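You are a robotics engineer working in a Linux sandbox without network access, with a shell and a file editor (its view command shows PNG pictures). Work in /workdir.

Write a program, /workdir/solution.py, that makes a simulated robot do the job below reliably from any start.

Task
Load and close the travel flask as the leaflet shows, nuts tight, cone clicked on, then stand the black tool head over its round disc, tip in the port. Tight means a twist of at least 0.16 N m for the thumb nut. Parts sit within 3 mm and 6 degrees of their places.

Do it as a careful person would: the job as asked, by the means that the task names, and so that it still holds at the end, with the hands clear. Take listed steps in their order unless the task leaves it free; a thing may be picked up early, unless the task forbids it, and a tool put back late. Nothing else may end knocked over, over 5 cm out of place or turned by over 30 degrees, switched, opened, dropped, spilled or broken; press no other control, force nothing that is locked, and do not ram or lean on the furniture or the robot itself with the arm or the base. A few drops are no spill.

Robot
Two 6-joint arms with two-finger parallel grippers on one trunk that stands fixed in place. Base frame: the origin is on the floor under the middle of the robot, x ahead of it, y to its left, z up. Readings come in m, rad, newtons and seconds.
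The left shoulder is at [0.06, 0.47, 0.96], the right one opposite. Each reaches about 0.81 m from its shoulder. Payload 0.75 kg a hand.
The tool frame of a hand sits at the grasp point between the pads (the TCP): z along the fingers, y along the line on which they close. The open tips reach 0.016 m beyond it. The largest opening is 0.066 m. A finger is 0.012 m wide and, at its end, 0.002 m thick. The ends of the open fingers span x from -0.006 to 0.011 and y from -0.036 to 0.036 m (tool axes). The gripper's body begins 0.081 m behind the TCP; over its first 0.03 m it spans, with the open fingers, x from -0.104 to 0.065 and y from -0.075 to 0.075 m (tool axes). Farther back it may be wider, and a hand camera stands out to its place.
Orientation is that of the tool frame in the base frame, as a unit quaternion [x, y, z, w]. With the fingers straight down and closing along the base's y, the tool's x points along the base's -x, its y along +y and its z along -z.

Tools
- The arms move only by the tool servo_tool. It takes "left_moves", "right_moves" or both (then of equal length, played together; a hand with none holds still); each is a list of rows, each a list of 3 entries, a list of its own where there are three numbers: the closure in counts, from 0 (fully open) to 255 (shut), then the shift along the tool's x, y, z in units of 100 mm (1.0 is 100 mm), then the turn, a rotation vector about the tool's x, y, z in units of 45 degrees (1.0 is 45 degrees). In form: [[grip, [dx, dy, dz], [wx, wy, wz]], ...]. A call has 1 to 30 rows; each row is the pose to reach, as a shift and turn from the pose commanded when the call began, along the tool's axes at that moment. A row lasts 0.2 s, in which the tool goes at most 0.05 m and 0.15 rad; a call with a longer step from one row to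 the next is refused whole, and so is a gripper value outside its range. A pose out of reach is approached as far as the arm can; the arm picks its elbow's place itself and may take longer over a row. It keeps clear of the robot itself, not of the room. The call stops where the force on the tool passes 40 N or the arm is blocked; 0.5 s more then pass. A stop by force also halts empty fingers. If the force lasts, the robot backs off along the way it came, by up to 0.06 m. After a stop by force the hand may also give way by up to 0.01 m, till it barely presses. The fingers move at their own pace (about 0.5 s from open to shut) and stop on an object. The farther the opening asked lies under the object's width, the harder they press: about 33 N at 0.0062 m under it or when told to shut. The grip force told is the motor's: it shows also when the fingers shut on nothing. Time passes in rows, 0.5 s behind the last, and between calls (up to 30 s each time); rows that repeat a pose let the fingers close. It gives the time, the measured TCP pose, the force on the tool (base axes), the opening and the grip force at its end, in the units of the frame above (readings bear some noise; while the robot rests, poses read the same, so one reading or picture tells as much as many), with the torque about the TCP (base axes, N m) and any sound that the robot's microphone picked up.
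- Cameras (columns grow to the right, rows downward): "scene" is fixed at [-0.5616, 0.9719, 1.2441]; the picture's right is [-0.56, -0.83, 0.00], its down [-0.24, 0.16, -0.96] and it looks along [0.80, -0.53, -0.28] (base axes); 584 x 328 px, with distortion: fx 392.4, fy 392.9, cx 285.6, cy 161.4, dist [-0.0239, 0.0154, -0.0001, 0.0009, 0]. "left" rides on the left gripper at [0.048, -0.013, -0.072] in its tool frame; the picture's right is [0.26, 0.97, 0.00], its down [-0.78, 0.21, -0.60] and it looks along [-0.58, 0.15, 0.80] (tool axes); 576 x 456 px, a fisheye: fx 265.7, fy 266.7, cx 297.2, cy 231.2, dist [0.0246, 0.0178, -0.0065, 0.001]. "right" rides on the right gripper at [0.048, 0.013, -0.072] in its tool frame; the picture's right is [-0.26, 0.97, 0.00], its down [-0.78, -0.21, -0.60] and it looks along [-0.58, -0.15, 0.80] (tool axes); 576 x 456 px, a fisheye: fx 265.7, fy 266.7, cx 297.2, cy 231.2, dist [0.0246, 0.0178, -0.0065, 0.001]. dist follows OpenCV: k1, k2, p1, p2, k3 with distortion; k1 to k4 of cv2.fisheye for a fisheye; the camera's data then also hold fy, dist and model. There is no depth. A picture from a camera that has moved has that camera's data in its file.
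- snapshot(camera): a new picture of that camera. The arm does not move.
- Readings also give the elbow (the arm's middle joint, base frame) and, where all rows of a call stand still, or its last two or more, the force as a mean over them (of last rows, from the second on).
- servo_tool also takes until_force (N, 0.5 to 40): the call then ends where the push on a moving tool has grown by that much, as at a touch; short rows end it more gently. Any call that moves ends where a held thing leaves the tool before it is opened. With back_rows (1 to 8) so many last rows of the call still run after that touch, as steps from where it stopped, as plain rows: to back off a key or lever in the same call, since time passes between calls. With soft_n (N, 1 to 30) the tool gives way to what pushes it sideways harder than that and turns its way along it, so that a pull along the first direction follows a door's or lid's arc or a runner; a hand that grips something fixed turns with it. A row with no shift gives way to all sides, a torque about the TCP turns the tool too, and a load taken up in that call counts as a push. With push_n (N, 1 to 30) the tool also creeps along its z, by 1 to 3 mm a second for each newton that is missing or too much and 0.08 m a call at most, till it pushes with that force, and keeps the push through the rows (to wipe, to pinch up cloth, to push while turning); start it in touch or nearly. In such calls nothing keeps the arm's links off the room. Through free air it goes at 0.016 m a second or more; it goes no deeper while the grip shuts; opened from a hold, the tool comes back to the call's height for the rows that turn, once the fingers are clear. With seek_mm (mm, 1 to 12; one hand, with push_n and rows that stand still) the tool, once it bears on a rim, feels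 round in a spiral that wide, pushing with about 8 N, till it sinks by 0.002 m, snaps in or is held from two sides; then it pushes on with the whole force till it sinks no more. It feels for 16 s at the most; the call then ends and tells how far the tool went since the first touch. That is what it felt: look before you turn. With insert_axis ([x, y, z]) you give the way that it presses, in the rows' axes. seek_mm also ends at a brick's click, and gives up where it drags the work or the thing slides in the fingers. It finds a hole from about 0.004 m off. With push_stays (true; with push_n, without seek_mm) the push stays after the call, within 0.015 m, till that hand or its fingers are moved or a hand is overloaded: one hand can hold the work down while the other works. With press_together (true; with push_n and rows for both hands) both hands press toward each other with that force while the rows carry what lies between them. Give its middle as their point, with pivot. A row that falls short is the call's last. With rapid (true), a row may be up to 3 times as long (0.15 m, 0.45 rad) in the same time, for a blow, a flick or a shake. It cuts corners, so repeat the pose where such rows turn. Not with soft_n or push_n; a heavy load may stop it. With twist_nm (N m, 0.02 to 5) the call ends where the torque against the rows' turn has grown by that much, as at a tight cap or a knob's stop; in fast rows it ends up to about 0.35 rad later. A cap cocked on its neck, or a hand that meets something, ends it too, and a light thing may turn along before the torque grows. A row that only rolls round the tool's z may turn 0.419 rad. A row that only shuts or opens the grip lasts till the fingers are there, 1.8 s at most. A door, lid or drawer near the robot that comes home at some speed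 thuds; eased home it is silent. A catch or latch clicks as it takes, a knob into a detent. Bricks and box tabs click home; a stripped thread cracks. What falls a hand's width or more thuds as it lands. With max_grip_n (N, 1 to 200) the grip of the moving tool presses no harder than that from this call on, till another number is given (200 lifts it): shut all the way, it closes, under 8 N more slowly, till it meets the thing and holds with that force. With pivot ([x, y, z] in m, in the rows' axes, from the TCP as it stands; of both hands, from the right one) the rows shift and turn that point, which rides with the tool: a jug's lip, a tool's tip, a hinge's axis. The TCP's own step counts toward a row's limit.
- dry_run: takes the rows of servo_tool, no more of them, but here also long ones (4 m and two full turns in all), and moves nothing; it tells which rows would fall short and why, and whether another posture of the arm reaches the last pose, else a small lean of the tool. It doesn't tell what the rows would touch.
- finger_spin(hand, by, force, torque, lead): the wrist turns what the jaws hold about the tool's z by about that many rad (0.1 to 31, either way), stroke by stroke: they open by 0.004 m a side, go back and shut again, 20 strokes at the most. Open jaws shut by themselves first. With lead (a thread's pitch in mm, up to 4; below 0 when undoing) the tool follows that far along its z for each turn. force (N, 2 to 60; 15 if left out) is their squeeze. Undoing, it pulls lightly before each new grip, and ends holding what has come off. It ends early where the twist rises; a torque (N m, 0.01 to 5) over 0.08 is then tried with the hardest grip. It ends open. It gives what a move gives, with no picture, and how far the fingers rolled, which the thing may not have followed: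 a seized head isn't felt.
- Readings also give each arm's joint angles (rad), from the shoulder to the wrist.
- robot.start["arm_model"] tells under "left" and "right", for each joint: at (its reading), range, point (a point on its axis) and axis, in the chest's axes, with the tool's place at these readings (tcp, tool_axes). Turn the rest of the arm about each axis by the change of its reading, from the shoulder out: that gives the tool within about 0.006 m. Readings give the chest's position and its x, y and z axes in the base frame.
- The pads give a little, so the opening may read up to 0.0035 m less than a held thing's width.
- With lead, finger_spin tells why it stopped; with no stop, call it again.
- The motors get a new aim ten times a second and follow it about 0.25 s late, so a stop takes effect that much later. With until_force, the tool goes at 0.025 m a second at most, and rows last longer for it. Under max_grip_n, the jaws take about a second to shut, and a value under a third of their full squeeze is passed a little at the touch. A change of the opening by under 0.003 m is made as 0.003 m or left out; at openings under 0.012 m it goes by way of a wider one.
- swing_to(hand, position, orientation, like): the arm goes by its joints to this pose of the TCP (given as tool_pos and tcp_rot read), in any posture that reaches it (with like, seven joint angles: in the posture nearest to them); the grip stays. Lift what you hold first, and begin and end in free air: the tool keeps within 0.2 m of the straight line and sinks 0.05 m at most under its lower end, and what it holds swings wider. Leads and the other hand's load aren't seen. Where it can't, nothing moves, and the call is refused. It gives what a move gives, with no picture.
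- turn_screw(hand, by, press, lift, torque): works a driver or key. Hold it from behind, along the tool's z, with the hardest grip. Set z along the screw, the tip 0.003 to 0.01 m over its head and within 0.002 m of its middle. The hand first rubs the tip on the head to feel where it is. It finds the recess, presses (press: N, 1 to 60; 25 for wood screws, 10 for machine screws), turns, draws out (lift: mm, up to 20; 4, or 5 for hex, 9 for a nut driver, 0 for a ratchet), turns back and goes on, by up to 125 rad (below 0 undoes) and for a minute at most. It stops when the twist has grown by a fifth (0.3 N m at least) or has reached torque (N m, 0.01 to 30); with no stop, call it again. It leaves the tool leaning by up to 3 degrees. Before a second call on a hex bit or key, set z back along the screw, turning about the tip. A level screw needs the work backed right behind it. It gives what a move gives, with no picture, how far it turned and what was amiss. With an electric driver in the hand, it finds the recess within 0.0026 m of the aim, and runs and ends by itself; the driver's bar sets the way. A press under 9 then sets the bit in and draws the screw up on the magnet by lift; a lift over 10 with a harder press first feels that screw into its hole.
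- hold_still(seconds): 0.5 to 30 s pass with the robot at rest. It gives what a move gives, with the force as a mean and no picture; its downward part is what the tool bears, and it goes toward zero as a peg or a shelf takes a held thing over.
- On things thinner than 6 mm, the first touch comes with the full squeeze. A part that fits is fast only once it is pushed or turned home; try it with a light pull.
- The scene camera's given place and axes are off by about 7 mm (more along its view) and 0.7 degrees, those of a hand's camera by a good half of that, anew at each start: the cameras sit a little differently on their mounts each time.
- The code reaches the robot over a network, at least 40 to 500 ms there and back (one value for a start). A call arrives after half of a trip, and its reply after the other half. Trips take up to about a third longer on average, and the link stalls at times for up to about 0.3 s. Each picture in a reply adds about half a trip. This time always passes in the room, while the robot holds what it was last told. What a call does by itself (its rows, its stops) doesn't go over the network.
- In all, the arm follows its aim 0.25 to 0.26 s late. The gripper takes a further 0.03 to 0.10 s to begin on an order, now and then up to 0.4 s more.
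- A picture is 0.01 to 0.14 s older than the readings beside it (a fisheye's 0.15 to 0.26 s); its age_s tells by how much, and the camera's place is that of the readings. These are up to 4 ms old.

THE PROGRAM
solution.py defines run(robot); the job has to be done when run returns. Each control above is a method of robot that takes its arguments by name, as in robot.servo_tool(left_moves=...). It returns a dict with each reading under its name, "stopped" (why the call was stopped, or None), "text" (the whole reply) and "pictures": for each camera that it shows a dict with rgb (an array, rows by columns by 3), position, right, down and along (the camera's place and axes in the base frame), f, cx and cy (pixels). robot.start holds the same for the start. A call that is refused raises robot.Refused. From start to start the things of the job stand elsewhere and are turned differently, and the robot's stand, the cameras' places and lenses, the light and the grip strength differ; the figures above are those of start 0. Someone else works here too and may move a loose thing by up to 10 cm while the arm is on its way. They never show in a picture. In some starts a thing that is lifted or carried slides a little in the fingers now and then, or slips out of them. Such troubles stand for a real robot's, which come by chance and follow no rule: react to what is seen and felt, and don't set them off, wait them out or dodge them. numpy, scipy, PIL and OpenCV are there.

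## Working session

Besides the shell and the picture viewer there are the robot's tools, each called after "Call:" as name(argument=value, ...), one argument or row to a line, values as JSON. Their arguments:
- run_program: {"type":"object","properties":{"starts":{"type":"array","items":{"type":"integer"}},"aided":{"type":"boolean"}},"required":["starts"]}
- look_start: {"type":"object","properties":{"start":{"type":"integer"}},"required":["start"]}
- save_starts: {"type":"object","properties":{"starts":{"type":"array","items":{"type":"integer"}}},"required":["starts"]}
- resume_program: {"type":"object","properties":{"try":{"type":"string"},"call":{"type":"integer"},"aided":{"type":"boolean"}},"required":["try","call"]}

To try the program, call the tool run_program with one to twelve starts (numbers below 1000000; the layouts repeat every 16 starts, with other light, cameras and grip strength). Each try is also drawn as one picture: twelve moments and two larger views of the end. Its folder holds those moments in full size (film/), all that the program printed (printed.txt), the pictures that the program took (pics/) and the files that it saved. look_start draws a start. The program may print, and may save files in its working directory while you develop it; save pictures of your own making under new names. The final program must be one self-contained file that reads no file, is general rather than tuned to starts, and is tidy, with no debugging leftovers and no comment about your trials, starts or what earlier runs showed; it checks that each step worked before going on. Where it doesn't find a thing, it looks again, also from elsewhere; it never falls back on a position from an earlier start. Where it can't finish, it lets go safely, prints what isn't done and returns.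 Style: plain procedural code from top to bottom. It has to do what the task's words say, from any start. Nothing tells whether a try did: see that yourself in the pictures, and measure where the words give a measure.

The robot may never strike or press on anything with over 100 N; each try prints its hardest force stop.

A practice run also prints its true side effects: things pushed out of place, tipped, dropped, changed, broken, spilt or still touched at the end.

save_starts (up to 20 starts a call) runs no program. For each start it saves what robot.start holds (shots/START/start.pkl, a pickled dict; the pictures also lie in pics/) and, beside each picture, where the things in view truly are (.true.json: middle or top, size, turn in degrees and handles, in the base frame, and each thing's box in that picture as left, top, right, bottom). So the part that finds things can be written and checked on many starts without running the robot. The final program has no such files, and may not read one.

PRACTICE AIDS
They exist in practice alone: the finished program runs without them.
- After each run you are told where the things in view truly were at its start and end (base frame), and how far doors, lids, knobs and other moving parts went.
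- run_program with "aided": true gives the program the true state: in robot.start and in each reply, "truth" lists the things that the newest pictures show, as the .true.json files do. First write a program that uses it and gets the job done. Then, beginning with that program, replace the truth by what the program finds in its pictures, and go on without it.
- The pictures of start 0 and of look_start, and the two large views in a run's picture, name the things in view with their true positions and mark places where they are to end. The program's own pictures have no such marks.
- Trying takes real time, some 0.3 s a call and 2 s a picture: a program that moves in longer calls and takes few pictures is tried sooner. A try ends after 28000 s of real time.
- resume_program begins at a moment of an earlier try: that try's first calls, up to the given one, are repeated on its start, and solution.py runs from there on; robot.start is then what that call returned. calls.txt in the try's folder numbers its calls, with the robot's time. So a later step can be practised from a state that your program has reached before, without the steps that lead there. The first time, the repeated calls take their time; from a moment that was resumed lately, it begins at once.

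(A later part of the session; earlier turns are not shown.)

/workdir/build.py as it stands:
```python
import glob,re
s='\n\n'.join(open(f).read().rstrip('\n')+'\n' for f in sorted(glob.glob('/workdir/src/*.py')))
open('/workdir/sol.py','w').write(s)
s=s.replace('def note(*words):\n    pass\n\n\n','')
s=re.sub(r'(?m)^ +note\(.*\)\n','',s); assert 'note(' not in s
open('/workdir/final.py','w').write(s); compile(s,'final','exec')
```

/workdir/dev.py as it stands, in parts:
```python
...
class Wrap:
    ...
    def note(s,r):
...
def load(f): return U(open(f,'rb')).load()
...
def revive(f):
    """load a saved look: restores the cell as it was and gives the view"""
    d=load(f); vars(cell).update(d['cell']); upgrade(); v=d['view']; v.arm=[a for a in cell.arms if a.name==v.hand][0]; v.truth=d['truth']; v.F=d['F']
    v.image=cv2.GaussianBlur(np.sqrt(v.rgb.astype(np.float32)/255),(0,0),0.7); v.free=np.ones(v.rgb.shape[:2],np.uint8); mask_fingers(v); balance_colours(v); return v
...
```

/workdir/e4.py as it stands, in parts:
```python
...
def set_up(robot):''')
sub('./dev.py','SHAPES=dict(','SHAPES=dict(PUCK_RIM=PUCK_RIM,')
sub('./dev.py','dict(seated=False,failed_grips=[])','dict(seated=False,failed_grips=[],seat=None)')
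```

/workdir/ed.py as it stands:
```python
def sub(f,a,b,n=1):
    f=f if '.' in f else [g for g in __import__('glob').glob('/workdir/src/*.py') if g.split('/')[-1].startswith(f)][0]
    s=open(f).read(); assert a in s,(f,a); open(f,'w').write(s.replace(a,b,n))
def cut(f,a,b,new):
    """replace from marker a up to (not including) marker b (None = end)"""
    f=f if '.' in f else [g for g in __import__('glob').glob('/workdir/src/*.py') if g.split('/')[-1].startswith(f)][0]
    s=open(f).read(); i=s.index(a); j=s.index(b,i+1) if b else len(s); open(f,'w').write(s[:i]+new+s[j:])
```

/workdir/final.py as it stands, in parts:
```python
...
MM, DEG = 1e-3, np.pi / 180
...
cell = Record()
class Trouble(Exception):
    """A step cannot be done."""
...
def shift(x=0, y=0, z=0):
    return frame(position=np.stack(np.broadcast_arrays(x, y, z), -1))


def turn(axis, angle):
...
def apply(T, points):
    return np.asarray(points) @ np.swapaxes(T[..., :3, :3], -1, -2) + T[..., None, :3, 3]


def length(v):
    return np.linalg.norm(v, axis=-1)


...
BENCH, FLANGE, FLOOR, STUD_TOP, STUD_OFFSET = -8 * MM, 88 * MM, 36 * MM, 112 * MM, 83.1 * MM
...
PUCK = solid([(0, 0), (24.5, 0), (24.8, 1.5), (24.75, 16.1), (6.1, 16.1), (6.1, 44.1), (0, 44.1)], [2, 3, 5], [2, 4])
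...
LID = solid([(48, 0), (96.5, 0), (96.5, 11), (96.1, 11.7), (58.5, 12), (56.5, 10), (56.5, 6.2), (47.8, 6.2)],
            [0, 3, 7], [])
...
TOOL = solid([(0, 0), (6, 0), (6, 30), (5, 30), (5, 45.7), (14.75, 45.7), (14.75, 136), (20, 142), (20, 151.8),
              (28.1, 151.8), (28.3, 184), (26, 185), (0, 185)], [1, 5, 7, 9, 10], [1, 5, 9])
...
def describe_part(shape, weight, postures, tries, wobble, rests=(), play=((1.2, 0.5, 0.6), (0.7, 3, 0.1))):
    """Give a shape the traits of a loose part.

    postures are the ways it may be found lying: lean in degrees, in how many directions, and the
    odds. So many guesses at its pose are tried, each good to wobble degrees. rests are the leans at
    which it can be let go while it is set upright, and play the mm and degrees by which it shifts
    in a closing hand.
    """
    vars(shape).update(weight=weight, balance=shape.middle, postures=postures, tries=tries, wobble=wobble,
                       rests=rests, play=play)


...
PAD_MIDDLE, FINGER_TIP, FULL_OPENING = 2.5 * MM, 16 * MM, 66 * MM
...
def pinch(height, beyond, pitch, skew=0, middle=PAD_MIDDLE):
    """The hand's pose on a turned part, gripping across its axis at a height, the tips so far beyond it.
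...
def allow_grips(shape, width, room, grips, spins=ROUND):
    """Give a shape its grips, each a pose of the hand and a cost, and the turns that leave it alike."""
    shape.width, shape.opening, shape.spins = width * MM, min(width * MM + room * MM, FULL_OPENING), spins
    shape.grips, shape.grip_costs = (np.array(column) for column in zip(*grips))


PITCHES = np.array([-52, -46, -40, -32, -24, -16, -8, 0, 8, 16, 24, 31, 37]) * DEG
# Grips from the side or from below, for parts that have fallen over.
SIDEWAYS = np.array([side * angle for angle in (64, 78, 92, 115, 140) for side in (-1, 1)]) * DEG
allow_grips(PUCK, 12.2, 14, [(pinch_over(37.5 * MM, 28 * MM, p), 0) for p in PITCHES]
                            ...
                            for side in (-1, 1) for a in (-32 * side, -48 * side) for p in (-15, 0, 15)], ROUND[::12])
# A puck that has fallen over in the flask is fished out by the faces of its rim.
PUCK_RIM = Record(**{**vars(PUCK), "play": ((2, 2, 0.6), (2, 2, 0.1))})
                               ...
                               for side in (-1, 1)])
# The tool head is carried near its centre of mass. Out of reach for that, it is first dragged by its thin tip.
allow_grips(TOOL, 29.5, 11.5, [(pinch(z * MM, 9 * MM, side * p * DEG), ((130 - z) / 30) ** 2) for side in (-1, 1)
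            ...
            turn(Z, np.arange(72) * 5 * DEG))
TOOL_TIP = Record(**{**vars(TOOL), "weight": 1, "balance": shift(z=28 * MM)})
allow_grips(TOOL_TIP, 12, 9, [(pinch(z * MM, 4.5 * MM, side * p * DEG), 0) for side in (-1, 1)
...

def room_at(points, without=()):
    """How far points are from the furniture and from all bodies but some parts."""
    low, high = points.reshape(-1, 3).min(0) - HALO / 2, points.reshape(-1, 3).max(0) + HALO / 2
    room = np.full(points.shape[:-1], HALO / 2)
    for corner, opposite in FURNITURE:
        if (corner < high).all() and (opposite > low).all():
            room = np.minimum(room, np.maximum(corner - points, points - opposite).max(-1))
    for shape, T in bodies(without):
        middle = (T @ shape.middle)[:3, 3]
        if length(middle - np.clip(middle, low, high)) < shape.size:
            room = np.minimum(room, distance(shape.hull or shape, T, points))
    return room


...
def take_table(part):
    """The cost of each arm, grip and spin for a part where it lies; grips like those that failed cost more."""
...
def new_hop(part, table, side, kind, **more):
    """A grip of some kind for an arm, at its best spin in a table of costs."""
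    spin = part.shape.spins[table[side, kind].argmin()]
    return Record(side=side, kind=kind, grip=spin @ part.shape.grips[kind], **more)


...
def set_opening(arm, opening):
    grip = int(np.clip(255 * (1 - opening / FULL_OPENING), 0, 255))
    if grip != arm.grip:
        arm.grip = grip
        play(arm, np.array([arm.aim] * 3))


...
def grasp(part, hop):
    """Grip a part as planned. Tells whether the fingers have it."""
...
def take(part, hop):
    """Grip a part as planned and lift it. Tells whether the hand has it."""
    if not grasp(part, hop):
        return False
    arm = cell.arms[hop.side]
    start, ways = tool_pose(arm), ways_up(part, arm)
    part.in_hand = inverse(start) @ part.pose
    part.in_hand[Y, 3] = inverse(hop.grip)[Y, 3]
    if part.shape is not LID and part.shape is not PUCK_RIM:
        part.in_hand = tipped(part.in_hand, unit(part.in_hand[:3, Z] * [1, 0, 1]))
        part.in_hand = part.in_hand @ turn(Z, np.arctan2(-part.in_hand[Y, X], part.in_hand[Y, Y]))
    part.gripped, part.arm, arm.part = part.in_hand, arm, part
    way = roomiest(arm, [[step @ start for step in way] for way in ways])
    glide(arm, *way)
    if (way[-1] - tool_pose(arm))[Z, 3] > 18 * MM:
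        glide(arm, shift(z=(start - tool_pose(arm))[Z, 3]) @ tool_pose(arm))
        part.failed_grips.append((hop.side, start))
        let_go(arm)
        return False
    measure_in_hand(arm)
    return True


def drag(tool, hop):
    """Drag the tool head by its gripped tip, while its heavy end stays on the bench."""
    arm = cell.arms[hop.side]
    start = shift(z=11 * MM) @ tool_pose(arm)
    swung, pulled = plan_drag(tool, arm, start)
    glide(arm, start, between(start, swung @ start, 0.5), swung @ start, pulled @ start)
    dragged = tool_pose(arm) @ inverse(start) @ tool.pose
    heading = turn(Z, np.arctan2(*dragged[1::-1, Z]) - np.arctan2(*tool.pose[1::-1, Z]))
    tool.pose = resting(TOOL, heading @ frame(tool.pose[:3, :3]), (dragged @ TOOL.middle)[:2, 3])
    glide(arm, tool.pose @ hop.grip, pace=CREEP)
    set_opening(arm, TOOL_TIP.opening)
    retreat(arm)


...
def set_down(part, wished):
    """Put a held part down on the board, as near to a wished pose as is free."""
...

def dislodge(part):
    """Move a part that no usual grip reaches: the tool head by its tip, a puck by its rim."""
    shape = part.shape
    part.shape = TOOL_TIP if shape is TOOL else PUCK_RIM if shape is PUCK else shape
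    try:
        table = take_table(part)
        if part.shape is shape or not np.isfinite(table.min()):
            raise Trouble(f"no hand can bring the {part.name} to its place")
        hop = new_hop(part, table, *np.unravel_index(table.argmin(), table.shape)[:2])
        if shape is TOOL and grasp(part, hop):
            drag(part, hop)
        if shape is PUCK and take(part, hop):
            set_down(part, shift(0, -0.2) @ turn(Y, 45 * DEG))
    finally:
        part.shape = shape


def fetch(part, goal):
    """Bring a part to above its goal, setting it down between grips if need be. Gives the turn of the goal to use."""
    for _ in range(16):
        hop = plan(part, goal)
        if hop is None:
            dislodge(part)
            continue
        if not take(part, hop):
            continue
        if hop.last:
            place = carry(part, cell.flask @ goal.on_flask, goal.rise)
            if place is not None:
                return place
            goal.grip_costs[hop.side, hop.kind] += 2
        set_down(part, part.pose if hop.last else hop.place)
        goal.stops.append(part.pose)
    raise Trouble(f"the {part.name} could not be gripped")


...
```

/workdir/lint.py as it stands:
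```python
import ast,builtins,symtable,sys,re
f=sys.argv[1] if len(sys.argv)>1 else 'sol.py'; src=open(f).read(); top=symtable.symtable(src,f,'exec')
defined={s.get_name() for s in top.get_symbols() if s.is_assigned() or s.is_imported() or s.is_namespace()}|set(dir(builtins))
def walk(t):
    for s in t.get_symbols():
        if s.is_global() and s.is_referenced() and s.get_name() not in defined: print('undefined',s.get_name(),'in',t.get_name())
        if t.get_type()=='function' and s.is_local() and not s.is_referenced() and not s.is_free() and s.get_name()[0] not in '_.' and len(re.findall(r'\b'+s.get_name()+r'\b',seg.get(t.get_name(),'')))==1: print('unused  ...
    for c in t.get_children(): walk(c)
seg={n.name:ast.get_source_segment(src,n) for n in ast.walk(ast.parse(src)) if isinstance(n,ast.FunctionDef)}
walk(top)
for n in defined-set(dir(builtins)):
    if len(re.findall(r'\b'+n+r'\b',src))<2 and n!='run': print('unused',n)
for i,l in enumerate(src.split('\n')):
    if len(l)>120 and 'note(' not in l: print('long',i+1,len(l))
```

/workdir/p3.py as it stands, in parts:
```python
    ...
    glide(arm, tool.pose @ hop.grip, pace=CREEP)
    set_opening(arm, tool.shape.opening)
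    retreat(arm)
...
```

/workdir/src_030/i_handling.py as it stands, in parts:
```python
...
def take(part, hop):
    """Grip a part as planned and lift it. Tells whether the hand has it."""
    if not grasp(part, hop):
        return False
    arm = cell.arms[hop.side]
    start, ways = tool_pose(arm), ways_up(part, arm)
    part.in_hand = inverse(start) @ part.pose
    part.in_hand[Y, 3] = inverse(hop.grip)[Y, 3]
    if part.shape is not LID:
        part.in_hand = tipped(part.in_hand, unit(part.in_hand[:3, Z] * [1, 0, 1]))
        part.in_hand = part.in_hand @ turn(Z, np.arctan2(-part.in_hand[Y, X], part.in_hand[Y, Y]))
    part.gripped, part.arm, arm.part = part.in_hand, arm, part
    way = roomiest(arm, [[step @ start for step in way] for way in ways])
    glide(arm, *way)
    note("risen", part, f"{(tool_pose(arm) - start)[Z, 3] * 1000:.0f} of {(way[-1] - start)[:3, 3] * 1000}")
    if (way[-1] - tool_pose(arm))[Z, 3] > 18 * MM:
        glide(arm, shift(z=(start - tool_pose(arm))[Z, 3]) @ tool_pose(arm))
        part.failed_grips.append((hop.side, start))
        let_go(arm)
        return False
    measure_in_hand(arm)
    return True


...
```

```bash
cd /workdir && cat dev.py exp.py ed.py && cat src/g_motion.py
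```

```text
"""dev wrapper: logging, overlays, checkpoints"""
import sys,os,pickle,time,importlib,traceback,copy
sys.path.insert(0,'/workdir')
os.environ['OMP_NUM_THREADS']=os.environ['OPENBLAS_NUM_THREADS']='1'
import numpy as np, cv2
cv2.setNumThreads(1)
import sol
from sol import *
np.set_printoptions(precision=1,suppress=True,linewidth=200)
NAMES={'teal mini puck':'teal puck','purple mini puck':'purple puck','orange mini puck':'orange puck','small ring lid':'lid','small round disc':'disc','port cone':'cone','thumb nut':'nut','tool head':'tool head'}
D=Record(n=0,truth={},views=[],t0=time.time(),F=None,clock=0,last=None)
def log(*a):
    with open('log.txt','a') as f: print(f'[{D.n} {D.clock:.0f}s]',*a,file=f)
class Wrap:
    def __init__(s,r): s.r=r; s.start=r.start; s.Refused=r.Refused; s.note(r.start)
    def note(s,r):
        if r.get('truth'):
            for k in {t['name'] for t in r['truth']}: D.truth[k]=[t for t in r['truth'] if t['name']==k]
            if 'travel flask' in D.truth and D.F is None: D.F=np.r_[D.truth['travel flask'][0]['centre'][:2],.808]
            if 'travel flask' in D.truth:
                f=D.truth['travel flask'][0]; f=np.r_[(np.array(f['centre'])-D.F)[:2]*1e3,f['yaw']+90]
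                if length(f-getattr(D,'fl',f))>1.4: log('  FLASK MOVED',D.fl,'->',f)
                D.fl=f
        D.clock=r.get('clock',D.clock)
    def __getattr__(s,k):
        f=getattr(s.r,k)
        def g(**a):
            D.n+=1; r=f(**a); s.note(r); D.last=r if k!='snapshot' else D.last
            extra=[l for l in r['text'].split('\n') if not l.startswith(('clock','left_','right_','chest','head pan','stops so far','left joints allow','right joints allow'))]
            if k!='snapshot' and (r['stopped'] or extra): log('  !',k,r['stopped'],'|',' '.join(extra)[:400])
            return r
        return g
def truth_of(part,T=None):
    c=((pose_of(part) if T is None else T)@part.shape.middle)[:3,3]; o=[t for k,ts in D.truth.items() if k in NAMES and part.name.endswith(NAMES[k]) for t in ts]
    if not o or D.F is None: return ''
    t=min(o,key=lambda t:length(t['centre']-D.F-c)); return f"true-est {(t['centre']-D.F-c)*1e3} tilt {t['tilt']}"
def describe(T): return f'{T[:3,3]*1e3} lean {lean(T)/DEG:.1f} az {np.arctan2(T[1,2],T[0,2])/DEG:.0f}'
def draw(view,curves,s=1.0,cols=((0,255,0),(0,0,255),(255,0,255),(0,255,255))):
    im=cv2.resize(np.ascontiguousarray(view.rgb[...,::-1]),None,fx=s,fy=s,interpolation=cv2.INTER_CUBIC)
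    cs,_=cv2.findContours(view.free,cv2.RETR_LIST,cv2.CHAIN_APPROX_NONE); cv2.drawContours(im,[(c*s).astype(int) for c in cs],-1,(255,0,0),1)
    for k,c in enumerate(curves):
        for u in project(view,c[:,:3]):
            if abs(u).max()<2000: cv2.circle(im,(int(((u[0]+.5)*s-.5)*16),int(((u[1]+.5)*s-.5)*16)),11,cols[min(k,len(cols)-1)],-1,cv2.LINE_AA,4)
    return im
def overlay(view,s=1.0):
    B=bodies(); LM=landmarks(view.camera[:3,3]); cs=[LM[visible(view,LM[:,:3],B)]]; c=[np.zeros((0,6))]
    for sh,T in B[3:]:
        o=outline(sh,T,view.camera[:3,3]); c.append(o[visible(view,o[:,:3],[b for b in B if b[1] is not T])])
    return draw(view,cs+[np.vstack(c)],s)
def slim(v): return Record(**{k:x for k,x in vars(v).items() if k not in('image','hsv','glare','like','open','others','free','arm')},hand=v.arm.name)
def state():
    return copy.deepcopy({k:v for k,v in vars(cell).items() if k!='robot'} ,{**{id(s):s for s in SHAPES.values()},**{id(a.view):None for a in cell.arms if getattr(a,'view',None) is not None}})
SHAPES=dict(PUCK_RIM=PUCK_RIM,TOOL_TIP=TOOL_TIP,PUCK=PUCK,NUT=NUT,CONE=CONE,DISC=DISC,LID=LID,TOOL=TOOL)
class P(pickle.Pickler):
    def persistent_id(s,o):
        for k,x in SHAPES.items():
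            if o is x: return k
class U(pickle.Unpickler):
    def persistent_load(s,k): return SHAPES[k]
def dump(o,f): P(open(f,'wb')).dump(o)
def load(f): return U(open(f,'rb')).load()
def checkpoint(tag=''):
    os.makedirs('ck',exist_ok=True); dump(dict(cell=state(),n=D.n,F=D.F),f'ck/{D.n}.pkl'); log('== checkpoint',D.n,tag)
def upgrade():
    for k,x in dict(flask=np.eye(4),flask_still=True,sounds=[]).items(): vars(cell).setdefault(k,x)
    for p in cell.parts:
        for k,x in dict(seated=False,failed_grips=[],seat=None).items(): vars(p).setdefault(k,x)
def restore(f):
    d=load(f); vars(cell).update(d['cell']); upgrade(); D.n=d.get('n') or int(f[-8:-4]); D.F=d['F']
def revive(f):
    """load a saved look: restores the cell as it was and gives the view"""
    d=load(f); vars(cell).update(d['cell']); upgrade(); v=d['view']; v.arm=[a for a in cell.arms if a.name==v.hand][0]; v.truth=d['truth']; v.F=d['F']
    v.image=cv2.GaussianBlur(np.sqrt(v.rgb.astype(np.float32)/255),(0,0),0.7); v.free=np.ones(v.rgb.shape[:2],np.uint8); mask_fingers(v); balance_colours(v); return v
def hook():
    if hasattr(sol,'_hooked'): return
    sol._hooked=True; bc=sol.balance_colours
    def balance(view):
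        bc(view); view.n=D.n
        if cell.__dict__.get('robot') is not None:
            os.makedirs('lk',exist_ok=True); dump(dict(cell=state(),view=slim(view),truth=D.truth,F=D.F),f'lk/{D.n:04d}.pkl')
            if view.localised and view.support<.55: log('  look: weak localisation',round(view.support,2))
    sol.balance_colours=balance
    mv=sol.move
    def move(arm,vias,*a,**k):
        q0=arm.q.copy(); known=arm.aim_known; r=mv(arm,vias,*a,**k)
        with open('moves.pkl','ab') as f: pickle.dump(dict(n=D.n,arm=arm.name,path=np.vstack([q0,vias]),q=arm.q,aim=arm.aim,known=known and arm.aim_known,part=arm.part and arm.part.name,pace=(a+(k.get('pace'),))[0],force=arm.force),f)
        return r
    sol.move=move
def run(robot):
    import exp; importlib.reload(exp); hook(); D.n=0; D.truth={}; D.F=None; w=Wrap(robot); cell.robot=w; t=time.process_time()
    try: exp.run(w)
    except Exception: log(traceback.format_exc()); print(traceback.format_exc()[-200:])
    import resource; log('END calls',D.n,'clock',D.clock,'cpu',round(time.process_time()-t),'real',round(time.time()-D.t0),'MB',resource.getrusage(0).ru_maxrss//1000)
def _note(what,part=None,x=None):
    if not what: return
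    t=''
    if isinstance(x,Record): t=f'{describe(x.pose)} sup {x.support:.2f} col {x.colour:.2f} n {x.count}'+(f' chg {gap(pose_of(part),x.pose)*[1e3,1e3,1e3,57,57,57]}' if part.pose is not None else '')
    elif isinstance(x,np.ndarray): t=str(x*[1e3,1e3,1e3,57,57,57][:len(x)])
    elif x is not None: t=str(x)
    if what in('refit','in hand'): t+=' | '+truth_of(part,x.pose)
    if what=='twisted':
        a=[a for a in cell.arms if not a.parked][0]; t=t[:18]+f' tz {D.last.get(a.name+"_ft_torque")} F {a.force} w {a.opening} at {tool_pose(a)[:3,3]*1e3}'
        if D.truth.get('thumb nut'):
            n=min(D.truth['thumb nut'],key=lambda t:length(t['centre']-D.F-part.pose[:3,3])); f=D.truth['travel flask'][0]; t+=f" nut {(n['centre']-D.F)*1e3} {n['yaw']} flask {(f['centre']-D.F)[:2]*1e3} {f['yaw']}"
    log(what,part.name if part else '',t)
sol.note=_note
from dev import *
import sol
ORIG=getattr(sol,'_orig',None) or (sol.steps,sol.set_up); sol._orig=ORIG
def run(robot):
    steps0,set_up0=ORIG
    def set_up(robot):
        if robot.start['clock']>1:
            f=open('/workdir/RESUME').read().split(); restore(f'/workdir/runs/{f[0]}/ck/{f[1]}.pkl'); cell.robot=robot
        else: set_up0(robot); cell.done=0
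    def wrap(i,name,step):
        def f(*a):
            try: step(*a)
            except Exception as e: log('FAILED',name,repr(e),[x.name for x in traceback.extract_tb(e.__traceback__)][1:]); raise
            cell.done=i+1; checkpoint(name)
            if i==1:
                for p in cell.parts: log('  ',p.name,describe(p.pose),truth_of(p))
            if i==10: log('ALL DONE'); print('ALL DONE')
        return f
    sol.set_up=set_up
    sol.steps=lambda:[(name,wrap(i,name,step),*a) for i,(name,step,*a) in enumerate(steps0())][cell.done:]
    sol.run(robot)
def sub(f,a,b,n=1):
    f=f if '.' in f else [g for g in __import__('glob').glob('/workdir/src/*.py') if g.split('/')[-1].startswith(f)][0]
    s=open(f).read(); assert a in s,(f,a); open(f,'w').write(s.replace(a,b,n))
def cut(f,a,b,new):
    """replace from marker a up to (not including) marker b (None = end)"""
    f=f if '.' in f else [g for g in __import__('glob').glob('/workdir/src/*.py') if g.split('/')[-1].startswith(f)][0]
    s=open(f).read(); i=s.index(a); j=s.index(b,i+1) if b else len(s); open(f,'w').write(s[:i]+new+s[j:])
# ---------------------------------------------------------------- moving

FAST, SLOW, CREEP, ROWS = 28 * MM, 9 * MM, 2 * MM, 30
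PARKED = np.array([0, -0.3, 1.55, 0, 1.75, 0])


def order(name, **arguments):
    try:
        reply = getattr(cell.robot, name)(**arguments)
    except cell.robot.Refused as refusal:
        raise Trouble(f"the robot refused a call ({refusal})") from refusal
    take_readings(reply)
    cell.sounds += [line for line in reply["text"].splitlines() if line.startswith("heard:")]
    return reply


def sag(arm, q):
    """How far the joints give way under the weight of the arm and of what it holds."""
    if not arm.part:
        return SAG * weight(q)
    middle = (forward(q) @ arm.part.in_hand @ arm.part.shape.balance)[:3, 3]
    return SAG * (weight(q) + torques(q, middle, -arm.part.shape.weight * UP))


def slack(sagged):
    return SLACK + LOADED_SLACK * abs(sagged)


def lose_aim(arm):
    """The robot has changed the commanded pose by itself, so it can only be guessed."""
    arm.aim, arm.aim_known = arm.q - sag(arm, arm.q), False


def holds(arm, shape):
    return -5 * MM < arm.opening - shape.width < 3 * MM


def play(arm, aims, **options):
    """Command a row of joint aims. Tells whether the robot stopped on the way."""
    for some in np.split(aims, np.arange(ROWS, len(aims), ROWS)):
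        steps = gap(forward(arm.aim), forward(some))
        if length(steps[:, :5]).max() < 1e-9:
            steps[:, 5] = np.unwrap(steps[:, 5])
        steps = np.round(steps / np.repeat([0.1, 45 * DEG], 3), 6)
        rows = [[arm.grip, step[:3].tolist(), step[3:].tolist()] for step in steps]
        reply = order("servo_tool", **{arm.name + "_moves": rows}, **options)
        stopped = reply["stopped"] or "out of reach" in reply["text"]
        arm.aim = some[-1]
        if stopped or "push_n" in options:
            lose_aim(arm)
        if reply["stopped"]:
            cell.flask_still = False
        if arm.part and not holds(arm, arm.part.shape):
            raise Lost(f"the {arm.part.name} slipped out of the fingers")
        if stopped:
            return True
    return False


def roll(arm, angle, step, **options):
    """Turn only the wrist's last joint, so far a row. Tells whether the robot stopped on the way."""
    angles = np.r_[np.linspace(0, angle, int(abs(angle) / step) + 2)[1:], angle, angle]
    return play(arm, arm.aim + ROLL * angles[:, None], **options)


def densely(vias, count=24):
    vias = np.array(vias)
    return np.vstack([np.linspace(a, b, count, endpoint=False) for a, b in zip(vias, vias[1:])] + [vias[-1]])


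def rows_needed(path, pace):
    """How many rows each step of a path through postures takes at a pace."""
    steps = gap(forward(path[:-1]), forward(path[1:]))
    return np.maximum(length(steps[:, :3]) / pace, length(steps[:, 3:]) / min(0.1, 9 * pace))


def move(arm, vias, pace=FAST, **options):
    """Go through joint readings, so far a row. Each joint is led by as much as friction holds it back."""
    path = densely([arm.q, *vias])
    effort = np.r_[0, np.cumsum(rows_needed(path, pace))]
    share = np.linspace(0, 1, int(1.2 * effort[-1]) + 3)[1:]
    share = share - 0.2 * np.sin(2 * np.pi * share) / (2 * np.pi)
    sagged = sag(arm, arm.q)
    lead = np.clip((arm.aim - arm.q + sagged) / slack(sagged), -1, 1)
    expected, aims = arm.q, []
    for q in np.stack([np.interp(share * effort[-1], effort, column) for column in path.T], 1):
        moves, sagged = abs(q - expected) > 0.6e-3, sag(arm, q)
        lead = np.where(moves, np.sign(q - expected), lead)
        expected = np.where(moves, q, expected)
        aims.append(np.clip(expected - sagged + lead * slack(sagged), *JOINT_ENDS))
    catch_up = np.linspace(arm.aim, aims[0], int(rows_needed(np.array([arm.aim, aims[0]]), 40 * MM)[0] / 1.2) + 2)
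    return play(arm, np.array([*catch_up[1:-1], *aims, *aims[-1:] * 3]), **options)


def unwound(arm, poses):
    """The joint readings along a row of tool poses, without jumps by full turns."""
    return np.unwrap(np.vstack([arm.q, joints_for(arm, poses)]), axis=0)[1:]


def straight(arm, poses):
    """The joint readings along straight lines from where the tool is through poses."""
    poses = [tool_pose(arm), *poses]
    return unwound(arm, np.vstack([between(A, B, np.arange(1, 6) / 5) for A, B in zip(poses, poses[1:])]))


def glide(arm, *poses, pace=SLOW):
    move(arm, straight(arm, poses), pace)


def roomiest(arm, ways):
    """Of some ways, each a list of tool poses, the first one that leaves the arm room; or else the least tight."""
    spare = [clearance(arm, straight(arm, way), arm.opening, [arm.part]).min() for way in ways]
    return ways[np.argmax(np.minimum(spare, 1 * MM) - np.linspace(0, 2 * MM, len(ways)))]


def steer(arm, T, tolerance, point=np.eye(4), tries=6):
    """Correct the tool's pose till a point of the hand is where it would be at pose T."""
    for attempt in range(tries + 1):
        goal = unwound(arm, T)[0]
        wrist_off = abs(goal - arm.q)[3:] > [0.012, 0.012, 0.008]
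        goal[3:] = np.where(wrist_off, goal[3:], arm.q[3:])
        for _ in range(2):
            near = tool_pose(arm, goal + np.r_[np.zeros((1, 6)), 1e-5 * np.eye(6)[:3]]) @ point
            goal[:3] += np.linalg.solve((near[1:, :3, 3] - near[0, :3, 3]).T / 1e-5, (T @ point - near[0])[:3, 3])
        miss = (tool_pose(arm) @ point - T @ point)[:3, 3]
        if attempt == tries or (length(miss * [1, 1, 0.5]) < tolerance and not wrist_off.any()):
            return length(miss[:2])
        move(arm, [goal], SLOW)


def set_opening(arm, opening):
    grip = int(np.clip(255 * (1 - opening / FULL_OPENING), 0, 255))
    if grip != arm.grip:
        arm.grip = grip
        play(arm, np.array([arm.aim] * 3))


def ways_to(arm, goal):
    """Ways to a posture, the lowest first.

    They go up at the shoulder, across and down again; then the same after a step back or aside; then by
    random detours.
    """
    start, backed = arm.q, unwound(arm, tool_pose(arm) @ shift(z=-BACK_OFF))[0]
    lifts = np.array(sorted(np.ndindex(7, 7), key=lambda lift: sum(lift) + 0.3 * max(lift))) * 0.07
    for aside in (start, backed, start + 0.15 * WAIST, start - 0.15 * WAIST):
        if aside is not backed or in_reach(backed) and abs(backed - start).max() < 1:
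            for first, second in lifts:
                yield [aside, aside - first * SHOULDER, goal - second * SHOULDER, goal]
    rng = np.random.default_rng(0)
    for scatter in np.linspace(0.3, 1.2, 80):
        first, second, third = rng.uniform(0, 0.35, 3)
        detour = (start + goal) / 2 - second * SHOULDER + rng.normal(0, [0.15, 0.2, 0.3, 0.7, 0.5, 0.9]) * scatter
        yield [start - first * SHOULDER, np.clip(detour, LOWEST, HIGHEST), goal - third * SHOULDER, goal]


def route(arm, goal, room):
    """The first way to a posture that keeps so much room round arm and load, or else the best one."""
    part, best = arm.part, None
    load = apply(part.in_hand, part.shape.skin) if part else None
    for vias in ways_to(arm, goal):
        path = np.vstack([np.linspace(a, b, int(length((b - a) * [25, 20, 15, 6, 8, 5])) + 2)
                          for a, b in zip([arm.q] + vias, vias)])
        spare = clearance(arm, path, arm.opening, [part], load)
        tips = tool_pose(arm, path)[:, :3, 3]
        from_ends = length(tips - tips[0]), length(tips - tips[-1])
        wanted = np.minimum(np.minimum(spare[0] + 0.3 * from_ends[0], spare[-1] + 0.3 * from_ends[1]), room)
        lack = max((wanted - spare).max(), (min(tips[0, 2], tips[-1, 2], 70 * MM) - tips[:, 2]).max())
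        if best is None or lack < best[0]:
            best = lack, vias
        if lack < 2 * MM:
            break
    note("route" * int(best[0] > 2 * MM), part, f"lack {best[0] * 1000:.1f} vias {len(best[1])}")
    return best[1]


def swing(arm, q):
    """Go to a posture by the robot's own way, after which the commanded pose is known."""
    aim = q - sag(arm, q)
    T = frame(position=arm.shoulder) @ forward(aim)
    with suppress(Trouble):
        reply = order("swing_to", hand=arm.name, position=T[:3, 3].tolist(),
                      orientation=Rotation.from_matrix(T[:3, :3]).as_quat().tolist(),
                      like=np.insert(aim * arm.signs, 2, 0).tolist())
        arm.aim, arm.aim_known = aim, not reply["stopped"]


def go(arm, q):
    """Take an arm to a posture through free air; if it is stopped, it rises and takes a wider way."""
    for room in (14 * MM, 20 * MM, 24 * MM):
        if not arm.aim_known:
            swing(arm, arm.q)
        move(arm, route(arm, q, room))
        if length(gap(forward(q), forward(arm.q)) * [1, 1, 1, 0.1, 0.1, 0.1]) < 20 * MM:
            return
        note("not arrived", arm.part, gap(forward(q), forward(arm.q)))
        move(arm, [arm.q - 0.08 * SHOULDER], SLOW)
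    raise Trouble(f"the {arm.name} arm does not get through")


def park(arm):
    if not arm.parked:
        go(arm, PARKED)
        arm.parked = True


def travel(arm, T):
    """Take a hand to a pose through free air, with the other one out of the way."""
    for other in cell.arms:
        if other is not arm:
            park(other)
    arm.parked = False
    go(arm, joints_for(arm, T))
```

```bash
cd /workdir && export OMP_NUM_THREADS=1 && cat > e5.py <<'EOF'
from ed import *
cut('f','# A puck that has fallen over in the flask is fished','# The tool head is carried','''# A puck that has fallen over in the flask is fished out across its body, or by the faces of its rim.
PUCK_BODY = variant(PUCK, 49.5, 9, [(pinch(8.5 * MM, 7 * MM, p * DEG), 0) for p in range(-165, 166, 15)])
PUCK_RIM = variant(PUCK, 17, 13, [(shift(z=8.5 * MM) @ turn(X, side * 90 * DEG) @ shift(-PAD_MIDDLE, 0, -27 * MM), 0.5)
                                  for side in (-1, 1)], play=((2, 2, 0.6), (2, 2, 0.1)))
''')
cut('f','TOOL_TIP = Record','\n\ndef room_at','''TOOL_TIP = variant(TOOL, 12, 9, [(pinch(z * MM, 4.5 * MM, side * p * DEG), 0) for side in (-1, 1)
                                 for z, p in ((28, 97), (28, 109), (24, 120))], weight=1, balance=shift(z=28 * MM))
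''')
sub('f','''

PITCHES =''','''

def variant(shape, width, room, grips, **traits):
    """Give a shape a further way to be held, for when none of its usual grips can be reached."""
    other = Record(**{**vars(shape), **traits})
    allow_grips(other, width, room, grips, shape.spins)
    shape.variants += (other,)
    return other


PITCHES =''')
sub('b','rests=rests, play=play)','rests=rests, play=play, variants=())')
cut('i','def dislodge','\n\ndef fetch','''def dislodge(part):
    """Move a part that no usual grip reaches, by the cheapest of its further grips."""
    shape, options = part.shape, []
    try:
        for part.shape in shape.variants:
            options.append((take_table(part), part.shape))
        options = [option for option in options if np.isfinite(option[0].min())]
        if not options:
            raise Trouble(f"no hand can bring the {part.name} to its place")
        table, part.shape = min(options, key=lambda option: option[0].min())
        hop = new_hop(part, table, *np.unravel_index(table.argmin(), table.shape)[:2])
        note("plan dislodge", part, f"{hop.side} {part.shape.width} {table.min():.2f}")
        if shape is TOOL and grasp(part, hop):
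            drag(part, hop)
        if shape is PUCK and take(part, hop):
            set_down(part, shift(0, -0.2) @ turn(Y, 45 * DEG))
    finally:
        part.shape = shape
''')
sub('./dev.py','SHAPES=dict(','SHAPES=dict(PUCK_BODY=PUCK_BODY,')
EOF
python3 e5.py && python3 build.py && python3 lint.py final.py && cat > t32.py <<'EOF'
from dev import *
import pickle
sol.note=lambda *a:None
revive('runs/030_start88/lk/0078.pkl')
p=[p for p in cell.parts if p.name=='teal puck'][0]
p.pose=pickle.load(open('p88.pkl','rb'))
for s in (PUCK,PUCK_BODY,PUCK_RIM):
    p.shape=s; print(take_table(p).min((1,2)))
# random lying poses
rng=np.random.default_rng(0); n=np.zeros(4); N=0
for k in range(400):
    tilt=rng.choice([90,100,118,122,60]); az=rng.uniform(0,2*np.pi)
    T=turn(Z,az)@turn(Y,tilt*DEG); sk=apply(T,PUCK.skin); r=rng.uniform(0,45)*MM; a=rng.uniform(0,2*np.pi)
    T=shift(r*np.cos(a),r*np.sin(a),FLOOR+3*MM-sk[:,2].min())@T; sk=apply(T,PUCK.skin)
    if length(sk[:,:2]).max()>68*MM: continue
    p.pose=T; c=[]
    for s in (PUCK,PUCK_BODY,PUCK_RIM):
        p.shape=s; c.append(take_table(p).min())
    N+=1; n+=np.r_[np.isfinite(c),np.isfinite(c).any()]
    if N>=60: break
print(N,n)
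EOF
time python3 t32.py
```

```text
unused PUCK_BODY
[inf inf]
[0.1 inf]
[inf inf]
60 [35. 59. 48. 60.]
real	0m6.637s
user	0m6.606s
sys	0m0.028s
```

```bash
cd /workdir && export OMP_NUM_THREADS=1 && grep -n "TOOL_TIP\|PUCK_RIM\|is PUCK\|is TOOL\|is not TOOL" src/*.py | cut -c1-170 && cat > e6.py <<'EOF'
from ed import *
cut('f','# A puck that has fallen over in the flask is fished','# The tool head is carried','''# A puck that has fallen over in the flask is fished out by its body.
allow_last_resort(PUCK, 49.5, 9, [(pinch(8.5 * MM, 7 * MM, p * DEG), 0) for p in range(-165, 166, 15)])
''')
cut('f','TOOL_TIP = variant','\n\ndef room_at','''allow_last_resort(TOOL, 12, 9, [(pinch(z * MM, 4.5 * MM, side * p * DEG), 0) for side in (-1, 1)
                                for z, p in ((28, 97), (28, 109), (24, 120))], weight=1, balance=shift(z=28 * MM))
''')
cut('f','def variant','PITCHES =','''def allow_last_resort(shape, width, room, grips, **traits):
    """Give a shape another way to be held, for when none of its usual grips can be reached."""
    shape.last_resort = Record(**{**vars(shape), **traits})
    allow_grips(shape.last_resort, width, room, grips, shape.spins)


''')
sub('b',', variants=())',', last_resort=None)')
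cut('i','def dislodge','\n\ndef fetch','''def dislodge(part):
    """Move a part that no usual grip reaches: the tool head by its tip, a puck by its body."""
    shape = part.shape
    part.shape = shape.last_resort or shape
    try:
        table = take_table(part)
        if part.shape is shape or not np.isfinite(table.min()):
            raise Trouble(f"no hand can bring the {part.name} to its place")
        hop = new_hop(part, table, *np.unravel_index(table.argmin(), table.shape)[:2])
        note("plan dislodge", part, f"{hop.side} {table.min():.2f}")
        if shape is TOOL and grasp(part, hop):
            drag(part, hop)
        if shape is PUCK and take(part, hop):
            set_down(part, shift(0, -0.2) @ turn(Y, 45 * DEG))
    finally:
        part.shape = shape
''')
sub('i','set_opening(arm, TOOL_TIP.opening)','set_opening(arm, tool.shape.opening)')
sub('i','if part.shape is not LID and part.shape is not PUCK_RIM:','if part.shape is not LID:')
sub('./dev.py','SHAPES=dict(PUCK_BODY=PUCK_BODY,PUCK_RIM=PUCK_RIM,TOOL_TIP=TOOL_TIP,','SHAPES=dict(PUCK_BODY=PUCK.last_resort,TOOL_TIP=TOOL.last_resort,')
EOF
python3 e6.py && python3 build.py && python3 lint.py final.py; cat src/e_parts.py src/j_nuts.py
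```

```text
src/f_plan.py:52:PUCK_RIM = variant(PUCK, 17, 13, [(shift(z=8.5 * MM) @ turn(X, side * 90 * DEG) @ shift(-PAD_MIDDLE, 0, -27 * MM), 0.5)
src/f_plan.py:58:TOOL_TIP = variant(TOOL, 12, 9, [(pinch(z * MM, 4.5 * MM, side * p * DEG), 0) for side in (-1, 1)
src/f_plan.py:133:    elif part.shape is TOOL and beyond_board > 0:
src/f_plan.py:149:    spots, tilts = [], [tilt for tilt in shape.rests if any_tilt or shape is TOOL or leaning > max(55, tilt - 15)]
src/f_plan.py:150:    if shape is not TOOL:
src/f_plan.py:172:    if not np.isfinite(table.min()) and part.shape is not TOOL:
src/h_looking.py:43:    pucks = [part for part in cell.parts if part.shape is PUCK]
src/h_looking.py:211:    rings = [cell.flask @ part.seat for part in cell.parts if part.shape is PUCK and not part.seated]
src/i_handling.py:83:    if part.shape is not LID and part.shape is not PUCK_RIM:
src/i_handling.py:109:    set_opening(arm, TOOL_TIP.opening)
src/i_handling.py:164:        if height_over(part, place) > 2.5 * MM and attempt % 2 and part.shape is not TOOL:
src/i_handling.py:243:        if shape is TOOL and grasp(part, hop):
src/i_handling.py:245:        if shape is PUCK and take(part, hop):
# ---------------------------------------------------------------- finding the parts

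HUES = {"teal": (186, 22, 0.3), "purple": (266, 22, 0.25), "orange": (23, 16, 0.4), "brass": (42, 14, 0.25)}


def ramp(value, low, high):
    return np.clip((value - low) / (high - low), 0, 1)


def balance_colours(view):
    """Keep hue, saturation and brightness of a picture, judged against the grey-blue of the board."""
    points = level_grid(BOARD[0] + 8 * MM, BOARD[1] - 8 * MM, 0, 15 * MM).reshape(-1, 3)
    points = points[visible(view, points, bodies())]
    if len(points) > 25:
        view.arm.board_colour = np.median(sample(view.rgb, project(view, points)), 0)
    balanced = cv2.GaussianBlur(view.rgb, (3, 3), 0) * [0.84, 0.91, 1.0] / view.arm.board_colour
    view.hsv = cv2.cvtColor(balanced.astype(np.float32), cv2.COLOR_RGB2HSV)
    view.glare = view.rgb.min(2) > 245


def likeness(view, colour):
    """How much each pixel looks like a part's colour."""
    hue, saturation, value = cv2.split(view.hsv)
    white = np.maximum(ramp(value, 1.03, 1.2), view.glare) * ramp(saturation, 0.32, 0.22)
    if colour == "white":
        return white
    if colour == "black":
        return ramp(value, 0.72, 0.58) * ramp(saturation, 0.33, 0.22)
    middle, width, least = HUES[colour]
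    tinted = ramp(abs(hue - middle), 1.3 * width, 0.7 * width) * ramp(saturation, 0.6 * least, least)
    return np.maximum(tinted, 0.7 * white) if colour == "brass" else tinted


def silhouette(view, shape, T):
    mask = np.zeros_like(view.free)
    rims = [project(view, apply(T, circle(r, z, 32)[:, :3])) for r, z in shape.profile]
    for a, b, (_, rise) in zip(rims, rims[1:], np.diff(shape.profile, axis=0)):
        if rise > 0:
            cv2.fillConvexPoly(mask, cv2.convexHull(np.round(np.r_[a, b] * 16).astype(np.int32)), 1, shift=4)
    return mask


def prospect(view, part, on_flask=False):
    """A view readied for one part: where its colour shows, and which pixels other things take up.

    What lies behind the part stays open as its backdrop, unless it has the part's colour.
    """
    free, eye = view.free.copy(), view.camera[:3, 3]
    flask = Record(shape=FLASK, pose=cell.flask, arm=None, colour=None, seated=True)
    for thing in [flask] + [other for other in cell.parts if other is not part and other.pose is not None]:
        behind = on_flask and thing.seated
        if part.pose is not None:
            behind = screened(thing.shape, pose_of(thing), 2 * pose_of(part)[:3, 3] - eye, eye[None]).any()
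        if thing.colour == part.colour or not behind:
            free &= 1 - silhouette(view, thing.shape, pose_of(thing))
    if part.seat is not None:
        free &= silhouette(view, RING, cell.flask @ part.seat) <= silhouette(view, PUCK, cell.flask @ part.seat)
    return Record(**vars(view), like=likeness(view, part.colour), open=free, others=bodies([part]))


def colour_match(view, shape, T):
    """The shares of the part's colour within its silhouette and just outside it, and the pixels seen."""
    inside = silhouette(view, shape, T)
    reach = 2 * int(4 * MM * view.focal[0] / length((T @ shape.middle)[:3, 3] - view.camera[:3, 3])) + 3
    around = (cv2.dilate(inside, np.ones((reach, reach), np.uint8)) - inside) & view.open
    if shape.bare:
        bare = np.zeros_like(inside)
        cv2.fillPoly(bare, [np.round(project(view, apply(T, circle(*shape.bare, 24)[:, :3]))).astype(np.int32)], 1)
        inside, around = inside & (1 - bare), around | bare & view.open
    eye, skin = view.camera[:3, 3], apply(T, shape.skin)
    skin += 5 * MM * unit(eye - skin)
    for other in view.others:
        hidden = skin[screened(*other, eye, skin)]
        if len(hidden):
            cv2.fillConvexPoly(inside, cv2.convexHull(project(view, hidden).astype(np.int32)), 0)
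    inside &= view.free
    return cv2.mean(view.like, inside)[0], cv2.mean(view.like, around)[0], inside.sum()


def fit_part(part, views, guess, shifts, turns, seed=0):
    """Fit a part to pictures from a guess that is good to so many mm and degrees, and rate the fit."""
    shape, back = part.shape, inverse(part.shape.middle)

    def edges(T, view):
        curve = outline(shape, T @ back, view.camera[:3, 3])
        return curve[visible(view, curve[:, :3], view.others)]

    found = fit(edges, views, guess @ shape.middle, spread(shifts, turns), seed=seed)
    found.pose = found.pose @ back
    inside, around, areas = np.array([colour_match(view, shape, found.pose) for view in views]).T
    found.filled, found.colour = [inside, inside - around] @ areas / (areas.sum() + 1)
    found.score = found.support + found.colour
    return found


def best_fit(part, views, guesses, shifts, turns):
    """The best of the fits from several guesses; all but the first begin somewhat off their guess."""
    return max((fit_part(part, views, guess, shifts, turns, seed) for seed, guess in enumerate(guesses)),
               key=lambda found: found.score)


def postures(part):
    """The ways in which a part may lie, each a turn of its upright pose, with their odds."""
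    for tilt, headings, odds in part.shape.postures:
        for heading in np.arange(headings) * 2 * np.pi / headings:
            yield turn(Z, heading) @ turn(Y, tilt * DEG) @ turn(Z, -heading), odds


def resting(shape, posture, point):
    """The pose of a body that rests in a posture with its middle over a point."""
    T = shift(point[0], point[1]) @ posture @ inverse(shape.middle)
    skin = apply(T, shape.skin)
    return shift(z=(ground(skin) - skin[:, 2]).max()) @ T


def likely_poses(part, views, low, high, level):
    """Poses on a level, best first, at which a part covers a patch of its colour or its rim lies on a circle."""
    step, shape = 2 * MM, part.shape
    grid = level_grid(low, high, level + min(0.7 * shape.height, 16 * MM), step)
    pixels = [project(view, grid) for view in views]
    weights = [sample(view.open, at) / length(grid - view.camera[:3, 3]) ** 4 for view, at in zip(views, pixels)]
    colour = sum(sample(view.like, at) * w for view, at, w in zip(views, pixels, weights)) / (sum(weights) + 1)
    half = int(1.5 * shape.size / step) + 2
    column = level_grid([-half * step] * 2, [(half + 0.5) * step] * 2, 0, step)
    found = []
    for posture, odds in postures(part):
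        T = posture @ inverse(shape.middle)
        inside = np.any([distance(shape, T, column + z * UP) <= 0 for z in (-12 * MM, -4 * MM, 0, 4 * MM)], 0)
        near, far = (cv2.dilate(inside.astype(np.uint8), np.ones((size, size), np.uint8)) for size in (3, 11))
        response = cv2.filter2D(colour, -1, inside / inside.sum() - 0.8 * (far - near) / (far - near).sum(),
                                borderType=cv2.BORDER_CONSTANT)
        if level and part.colour == "white":
            response = ring_response(sample(views[-1].image, pixels[-1]), shape.radius, step)
        for _ in range(3):
            at = np.unravel_index(response.argmax(), response.shape)
            if response[at] > 0.12:
                found.append((response[at] * odds, shift(z=level) @ resting(shape, posture, grid[at]), odds))
            response[length(grid - grid[at]) < min(1.3 * shape.radius, 35 * MM)] = 0
    return [guess[1:] for guess in sorted(found, key=lambda guess: -guess[0])]


def best_views(views, shape, T, count):
    """The views that show most of a body, and nearest."""
    skin = apply(T, shape.skin[::3])
    worth = np.array([visible(view, skin, view.others).mean() ** 2 / length(skin.mean(0) - view.camera[:3, 3])
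                      for view in views])
    return [views[i] for i in np.argsort(-worth)[:count] if worth[i] >= 0.4 * worth.max()]


def detect(part, views, low=BENCH_TOP[0], high=BENCH_TOP[1], level=0):
    """Search pictures for a loose part within a rectangle, on the bench or on a level of the flask.

    Gives the best fit, or None.
    """
    views, best = [prospect(view, part, level > 0) for view in views], None
    wobble = max(part.shape.wobble, 7 * (level > 0))
    for guess, odds in likely_poses(part, views, low, high, level)[:part.shape.tries]:
        found = best_fit(part, best_views(views, part.shape, guess, 3), [guess] * (3 if level else 1), 5,
                         (wobble, wobble, 0.1))
        afloat = abs(room_at(apply(found.pose, part.shape.skin), [part]).min())
        found.score -= 0.3 * ramp(afloat, 2 * MM, 12 * MM) + 0.15 * (1 - odds)
        if best is None or found.score > best.score:
            best = found
    if best and part.shape is LID:
        best.pose = turn_lid(views, best.pose)
    return best
# ---------------------------------------------------------------- screwing and pressing

# The twist that shows a nut to have reached the lid, and those asked of it in turn to call it tight.
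SEATED_TWIST, TIGHT_TWISTS = 0.1, (0.18, 0.18, 0.17, 0.16, 0.16)
# So far a nut is sure to run free on its thread, and so far it is turned at most.
FREE_RUN, LONGEST_RUN = 5.6 * 2 * np.pi, 9 * 2 * np.pi


def plan_stroke(nut):
    """The best clockwise stroke round a nut: arm, the hand's pose on the nut at its start, and its angle."""
    step, best = 5 * DEG, None
    for arm in cell.arms:
        for pitch, grip in zip(PITCHES, NUT.grips):
            grips = turn(Z, -step * np.arange(144)) @ grip
            fine = np.isfinite(working_cost(arm, nut, nut.pose @ grips))
            fine[1:] &= abs(np.diff(joints_for(arm, nut.pose @ grips), axis=0)).max(1) < 3 * step
            edges = np.flatnonzero(np.diff(np.r_[0, fine, 0]))
            for first, end in edges.reshape(-1, 2):
                angle = min((end - first - 4) * step, (325 if pitch == 0 else 115) * DEG)
                worth = angle / (0.25 + abs(pitch)) - 0.1 * (pitch < 0)
                if angle > 30 * DEG and (best is None or worth > best.worth):
                    best = Record(arm=arm, grip=grips[first + 2], angle=angle, upright=pitch == 0, worth=worth)
    if best is None:
        raise Trouble(f"no hand can turn the {nut.name}")
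    return best


def twist(nut, stroke, angle, **options):
    """Turn the hand clockwise about a nut, all in one call. Tells whether the robot stopped it."""
    arm = stroke.arm
    if stroke.upright:
        return roll(arm, angle, max(angle / 27, 0.02), **options)
    tool = tool_pose(arm)
    axis = shift(*apply(tool, apply(inverse(tool) @ nut.pose, [[0, 0, 10 * MM]]) * [1, 0, 1])[0])
    way = axis @ turn(Z, np.linspace(0, -angle, 20)[1:]) @ inverse(axis) @ tool
    return move(arm, joints_for(arm, way), max(angle / 20, 0.02) / 9, **options)


def follow_nut(nut, view):
    """Fit a nut on its stud, and let the flask's known place follow it."""
    views = [prospect(view, nut)]
    found = fit_part(nut, views, nut.pose, (2.5, 2.5, 2), 0.05)
    if not believable(found):
        found = best_fit(nut, views, [nut.pose] * 10, (5, 5, 2), 0.05)
    note("refit", nut, found)
    if found.support > 0.3 and found.colour > 0.3:
        slide_flask(shift(*(found.pose - nut.pose)[:2, 3]))


def grip_nut(nut, stroke, look_first):
    """Open the fingers, go back to the start of the stroke and grip the nut again. Tells whether they have it."""
    arm = stroke.arm
    set_opening(arm, NUT.opening + 6 * MM)
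    start = nut.pose @ stroke.grip
    if stroke.upright:
        roll(arm, joints_for(arm, start)[5] - arm.q[5], 0.38)
    else:
        turned = np.arctan2(*start[1::-1, Y]) - np.arctan2(*tool_pose(arm)[1::-1, Y])
        way = turn(Z, np.linspace(0.2 - (turned + 0.2) % (2 * np.pi), 0, 20)[1:])
        move(arm, joints_for(arm, nut.pose @ way @ stroke.grip))
    if look_first:
        follow_nut(nut, look(arm))
    steer(arm, nut.pose @ stroke.grip, 1.2 * MM, tries=2)
    squeeze(arm)
    return holds(arm, NUT)


def make_strokes(nut, stroke):
    """Turn a nut stroke by stroke, the last ones slowly. Tells whether the wrist felt it tight."""
    for count in range(int(LONGEST_RUN / min(stroke.angle, 120 * DEG))):
        if not grip_nut(nut, stroke, stroke.upright or count % 3 == 0):
            return False
        angle = min(stroke.angle, max(FREE_RUN - nut.turned, 150 * DEG))
        stopped = twist(nut, stroke, angle, twist_nm=SEATED_TWIST)
        note("twisted", nut, stopped)
        nut.turned += angle
        if stopped and nut.turned > FREE_RUN / 2:
            if not grip_nut(nut, stroke, True):
                return False
            tight = twist(nut, stroke, 0.5, twist_nm=TIGHT_TWISTS[nut.tests])
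            note("twisted", nut, tight)
            nut.tests += 1
            if tight or nut.tests == len(TIGHT_TWISTS):
                twist(nut, stroke, 0.15)
                return tight
        if nut.turned > LONGEST_RUN:
            break
    return False


def screw_down(nut, seat):
    """Screw a nut that sits on its stud down to a seat, given in the flask's frame, till it is tight."""
    nut.turned = 0
    for _ in range(3):
        nut.pose, nut.tests = shift(*(cell.flask @ seat)[:3, 3]), 0
        stroke = plan_stroke(nut)
        note("stroke", nut, f"{stroke.arm.name} {stroke.angle / DEG:.0f} lean {180 - lean(stroke.grip) / DEG:.0f}")
        set_opening(stroke.arm, NUT.opening + 6 * MM)
        travel(stroke.arm, nut.pose @ stroke.grip @ shift(z=-BACK_OFF))
        follow_nut(nut, look(stroke.arm))
        glide(stroke.arm, nut.pose @ stroke.grip)
        cell.flask_still = False
        tight = make_strokes(nut, stroke)
        set_opening(stroke.arm, NUT.opening + 6 * MM)
        follow_nut(nut, look(stroke.arm))
        down = sits_in(nut, nut.pose, stroke.arm.view)
        retreat(stroke.arm)
        nut.pose = cell.flask @ seat
        follow_flask()
        if tight and down:
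            return
    raise Trouble(f"the {nut.name} does not get tight")


def press(arm, force):
    """Push straight down with the finger tips, with about so many newtons, and ease off again."""
    tips = (forward(arm.q) @ shift(PAD_MIDDLE, 0, FINGER_TIP))[:3, 3]
    push, sagged = SAG * torques(arm.q, tips, -force * UP), sag(arm, arm.q)
    rest = arm.q - sagged
    lead = push + slack(sagged - push) * np.clip(push / 0.002, -1, 1)
    play(arm, rest + lead * np.minimum(np.arange(1, 19) / 15, 1)[:, None])
    note("pressed", None, f"{arm.force} {tool_pose(arm)[:3, 3] * 1000}")
    play(arm, np.linspace(arm.aim, rest, 6))


def click_on(cone):
    """Press on the cone's top with the finger tips, ever harder, till it is heard to snap home."""
    poses = (cone.pose @ shift(z=CONE.height) @ ROUND[:, None] @ turn(Y, np.pi + PITCHES)
             @ shift(-PAD_MIDDLE, 0, -FINGER_TIP)).reshape(-1, 4, 4)
    costs = np.array([working_cost(arm, cone, poses, shift(z=LIFT)) for arm in cell.arms])
    if not np.isfinite(costs.min()):
        raise Trouble("no hand can press on the cone")
    side, best = np.unravel_index(costs.argmin(), costs.shape)
    arm, T, snapped = cell.arms[side], poses[best], False
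    set_opening(arm, 25 * MM)
    travel(arm, shift(z=LIFT) @ T)
    for force in (28, 34, 40, 46):
        look(arm)
        glide(arm, shift(z=5 * MM) @ T)
        steer(arm, shift(z=5 * MM) @ T, 1.5 * MM, tries=2)
        glide(arm, T, pace=CREEP)
        press(arm, force)
        glide(arm, shift(z=15 * MM) @ T)
        snapped = any(word in sound for sound in cell.sounds for word in ("snap", "click"))
        if snapped:
            break
    retreat(arm)
    if not snapped:
        raise Trouble("the cone does not click on")
```

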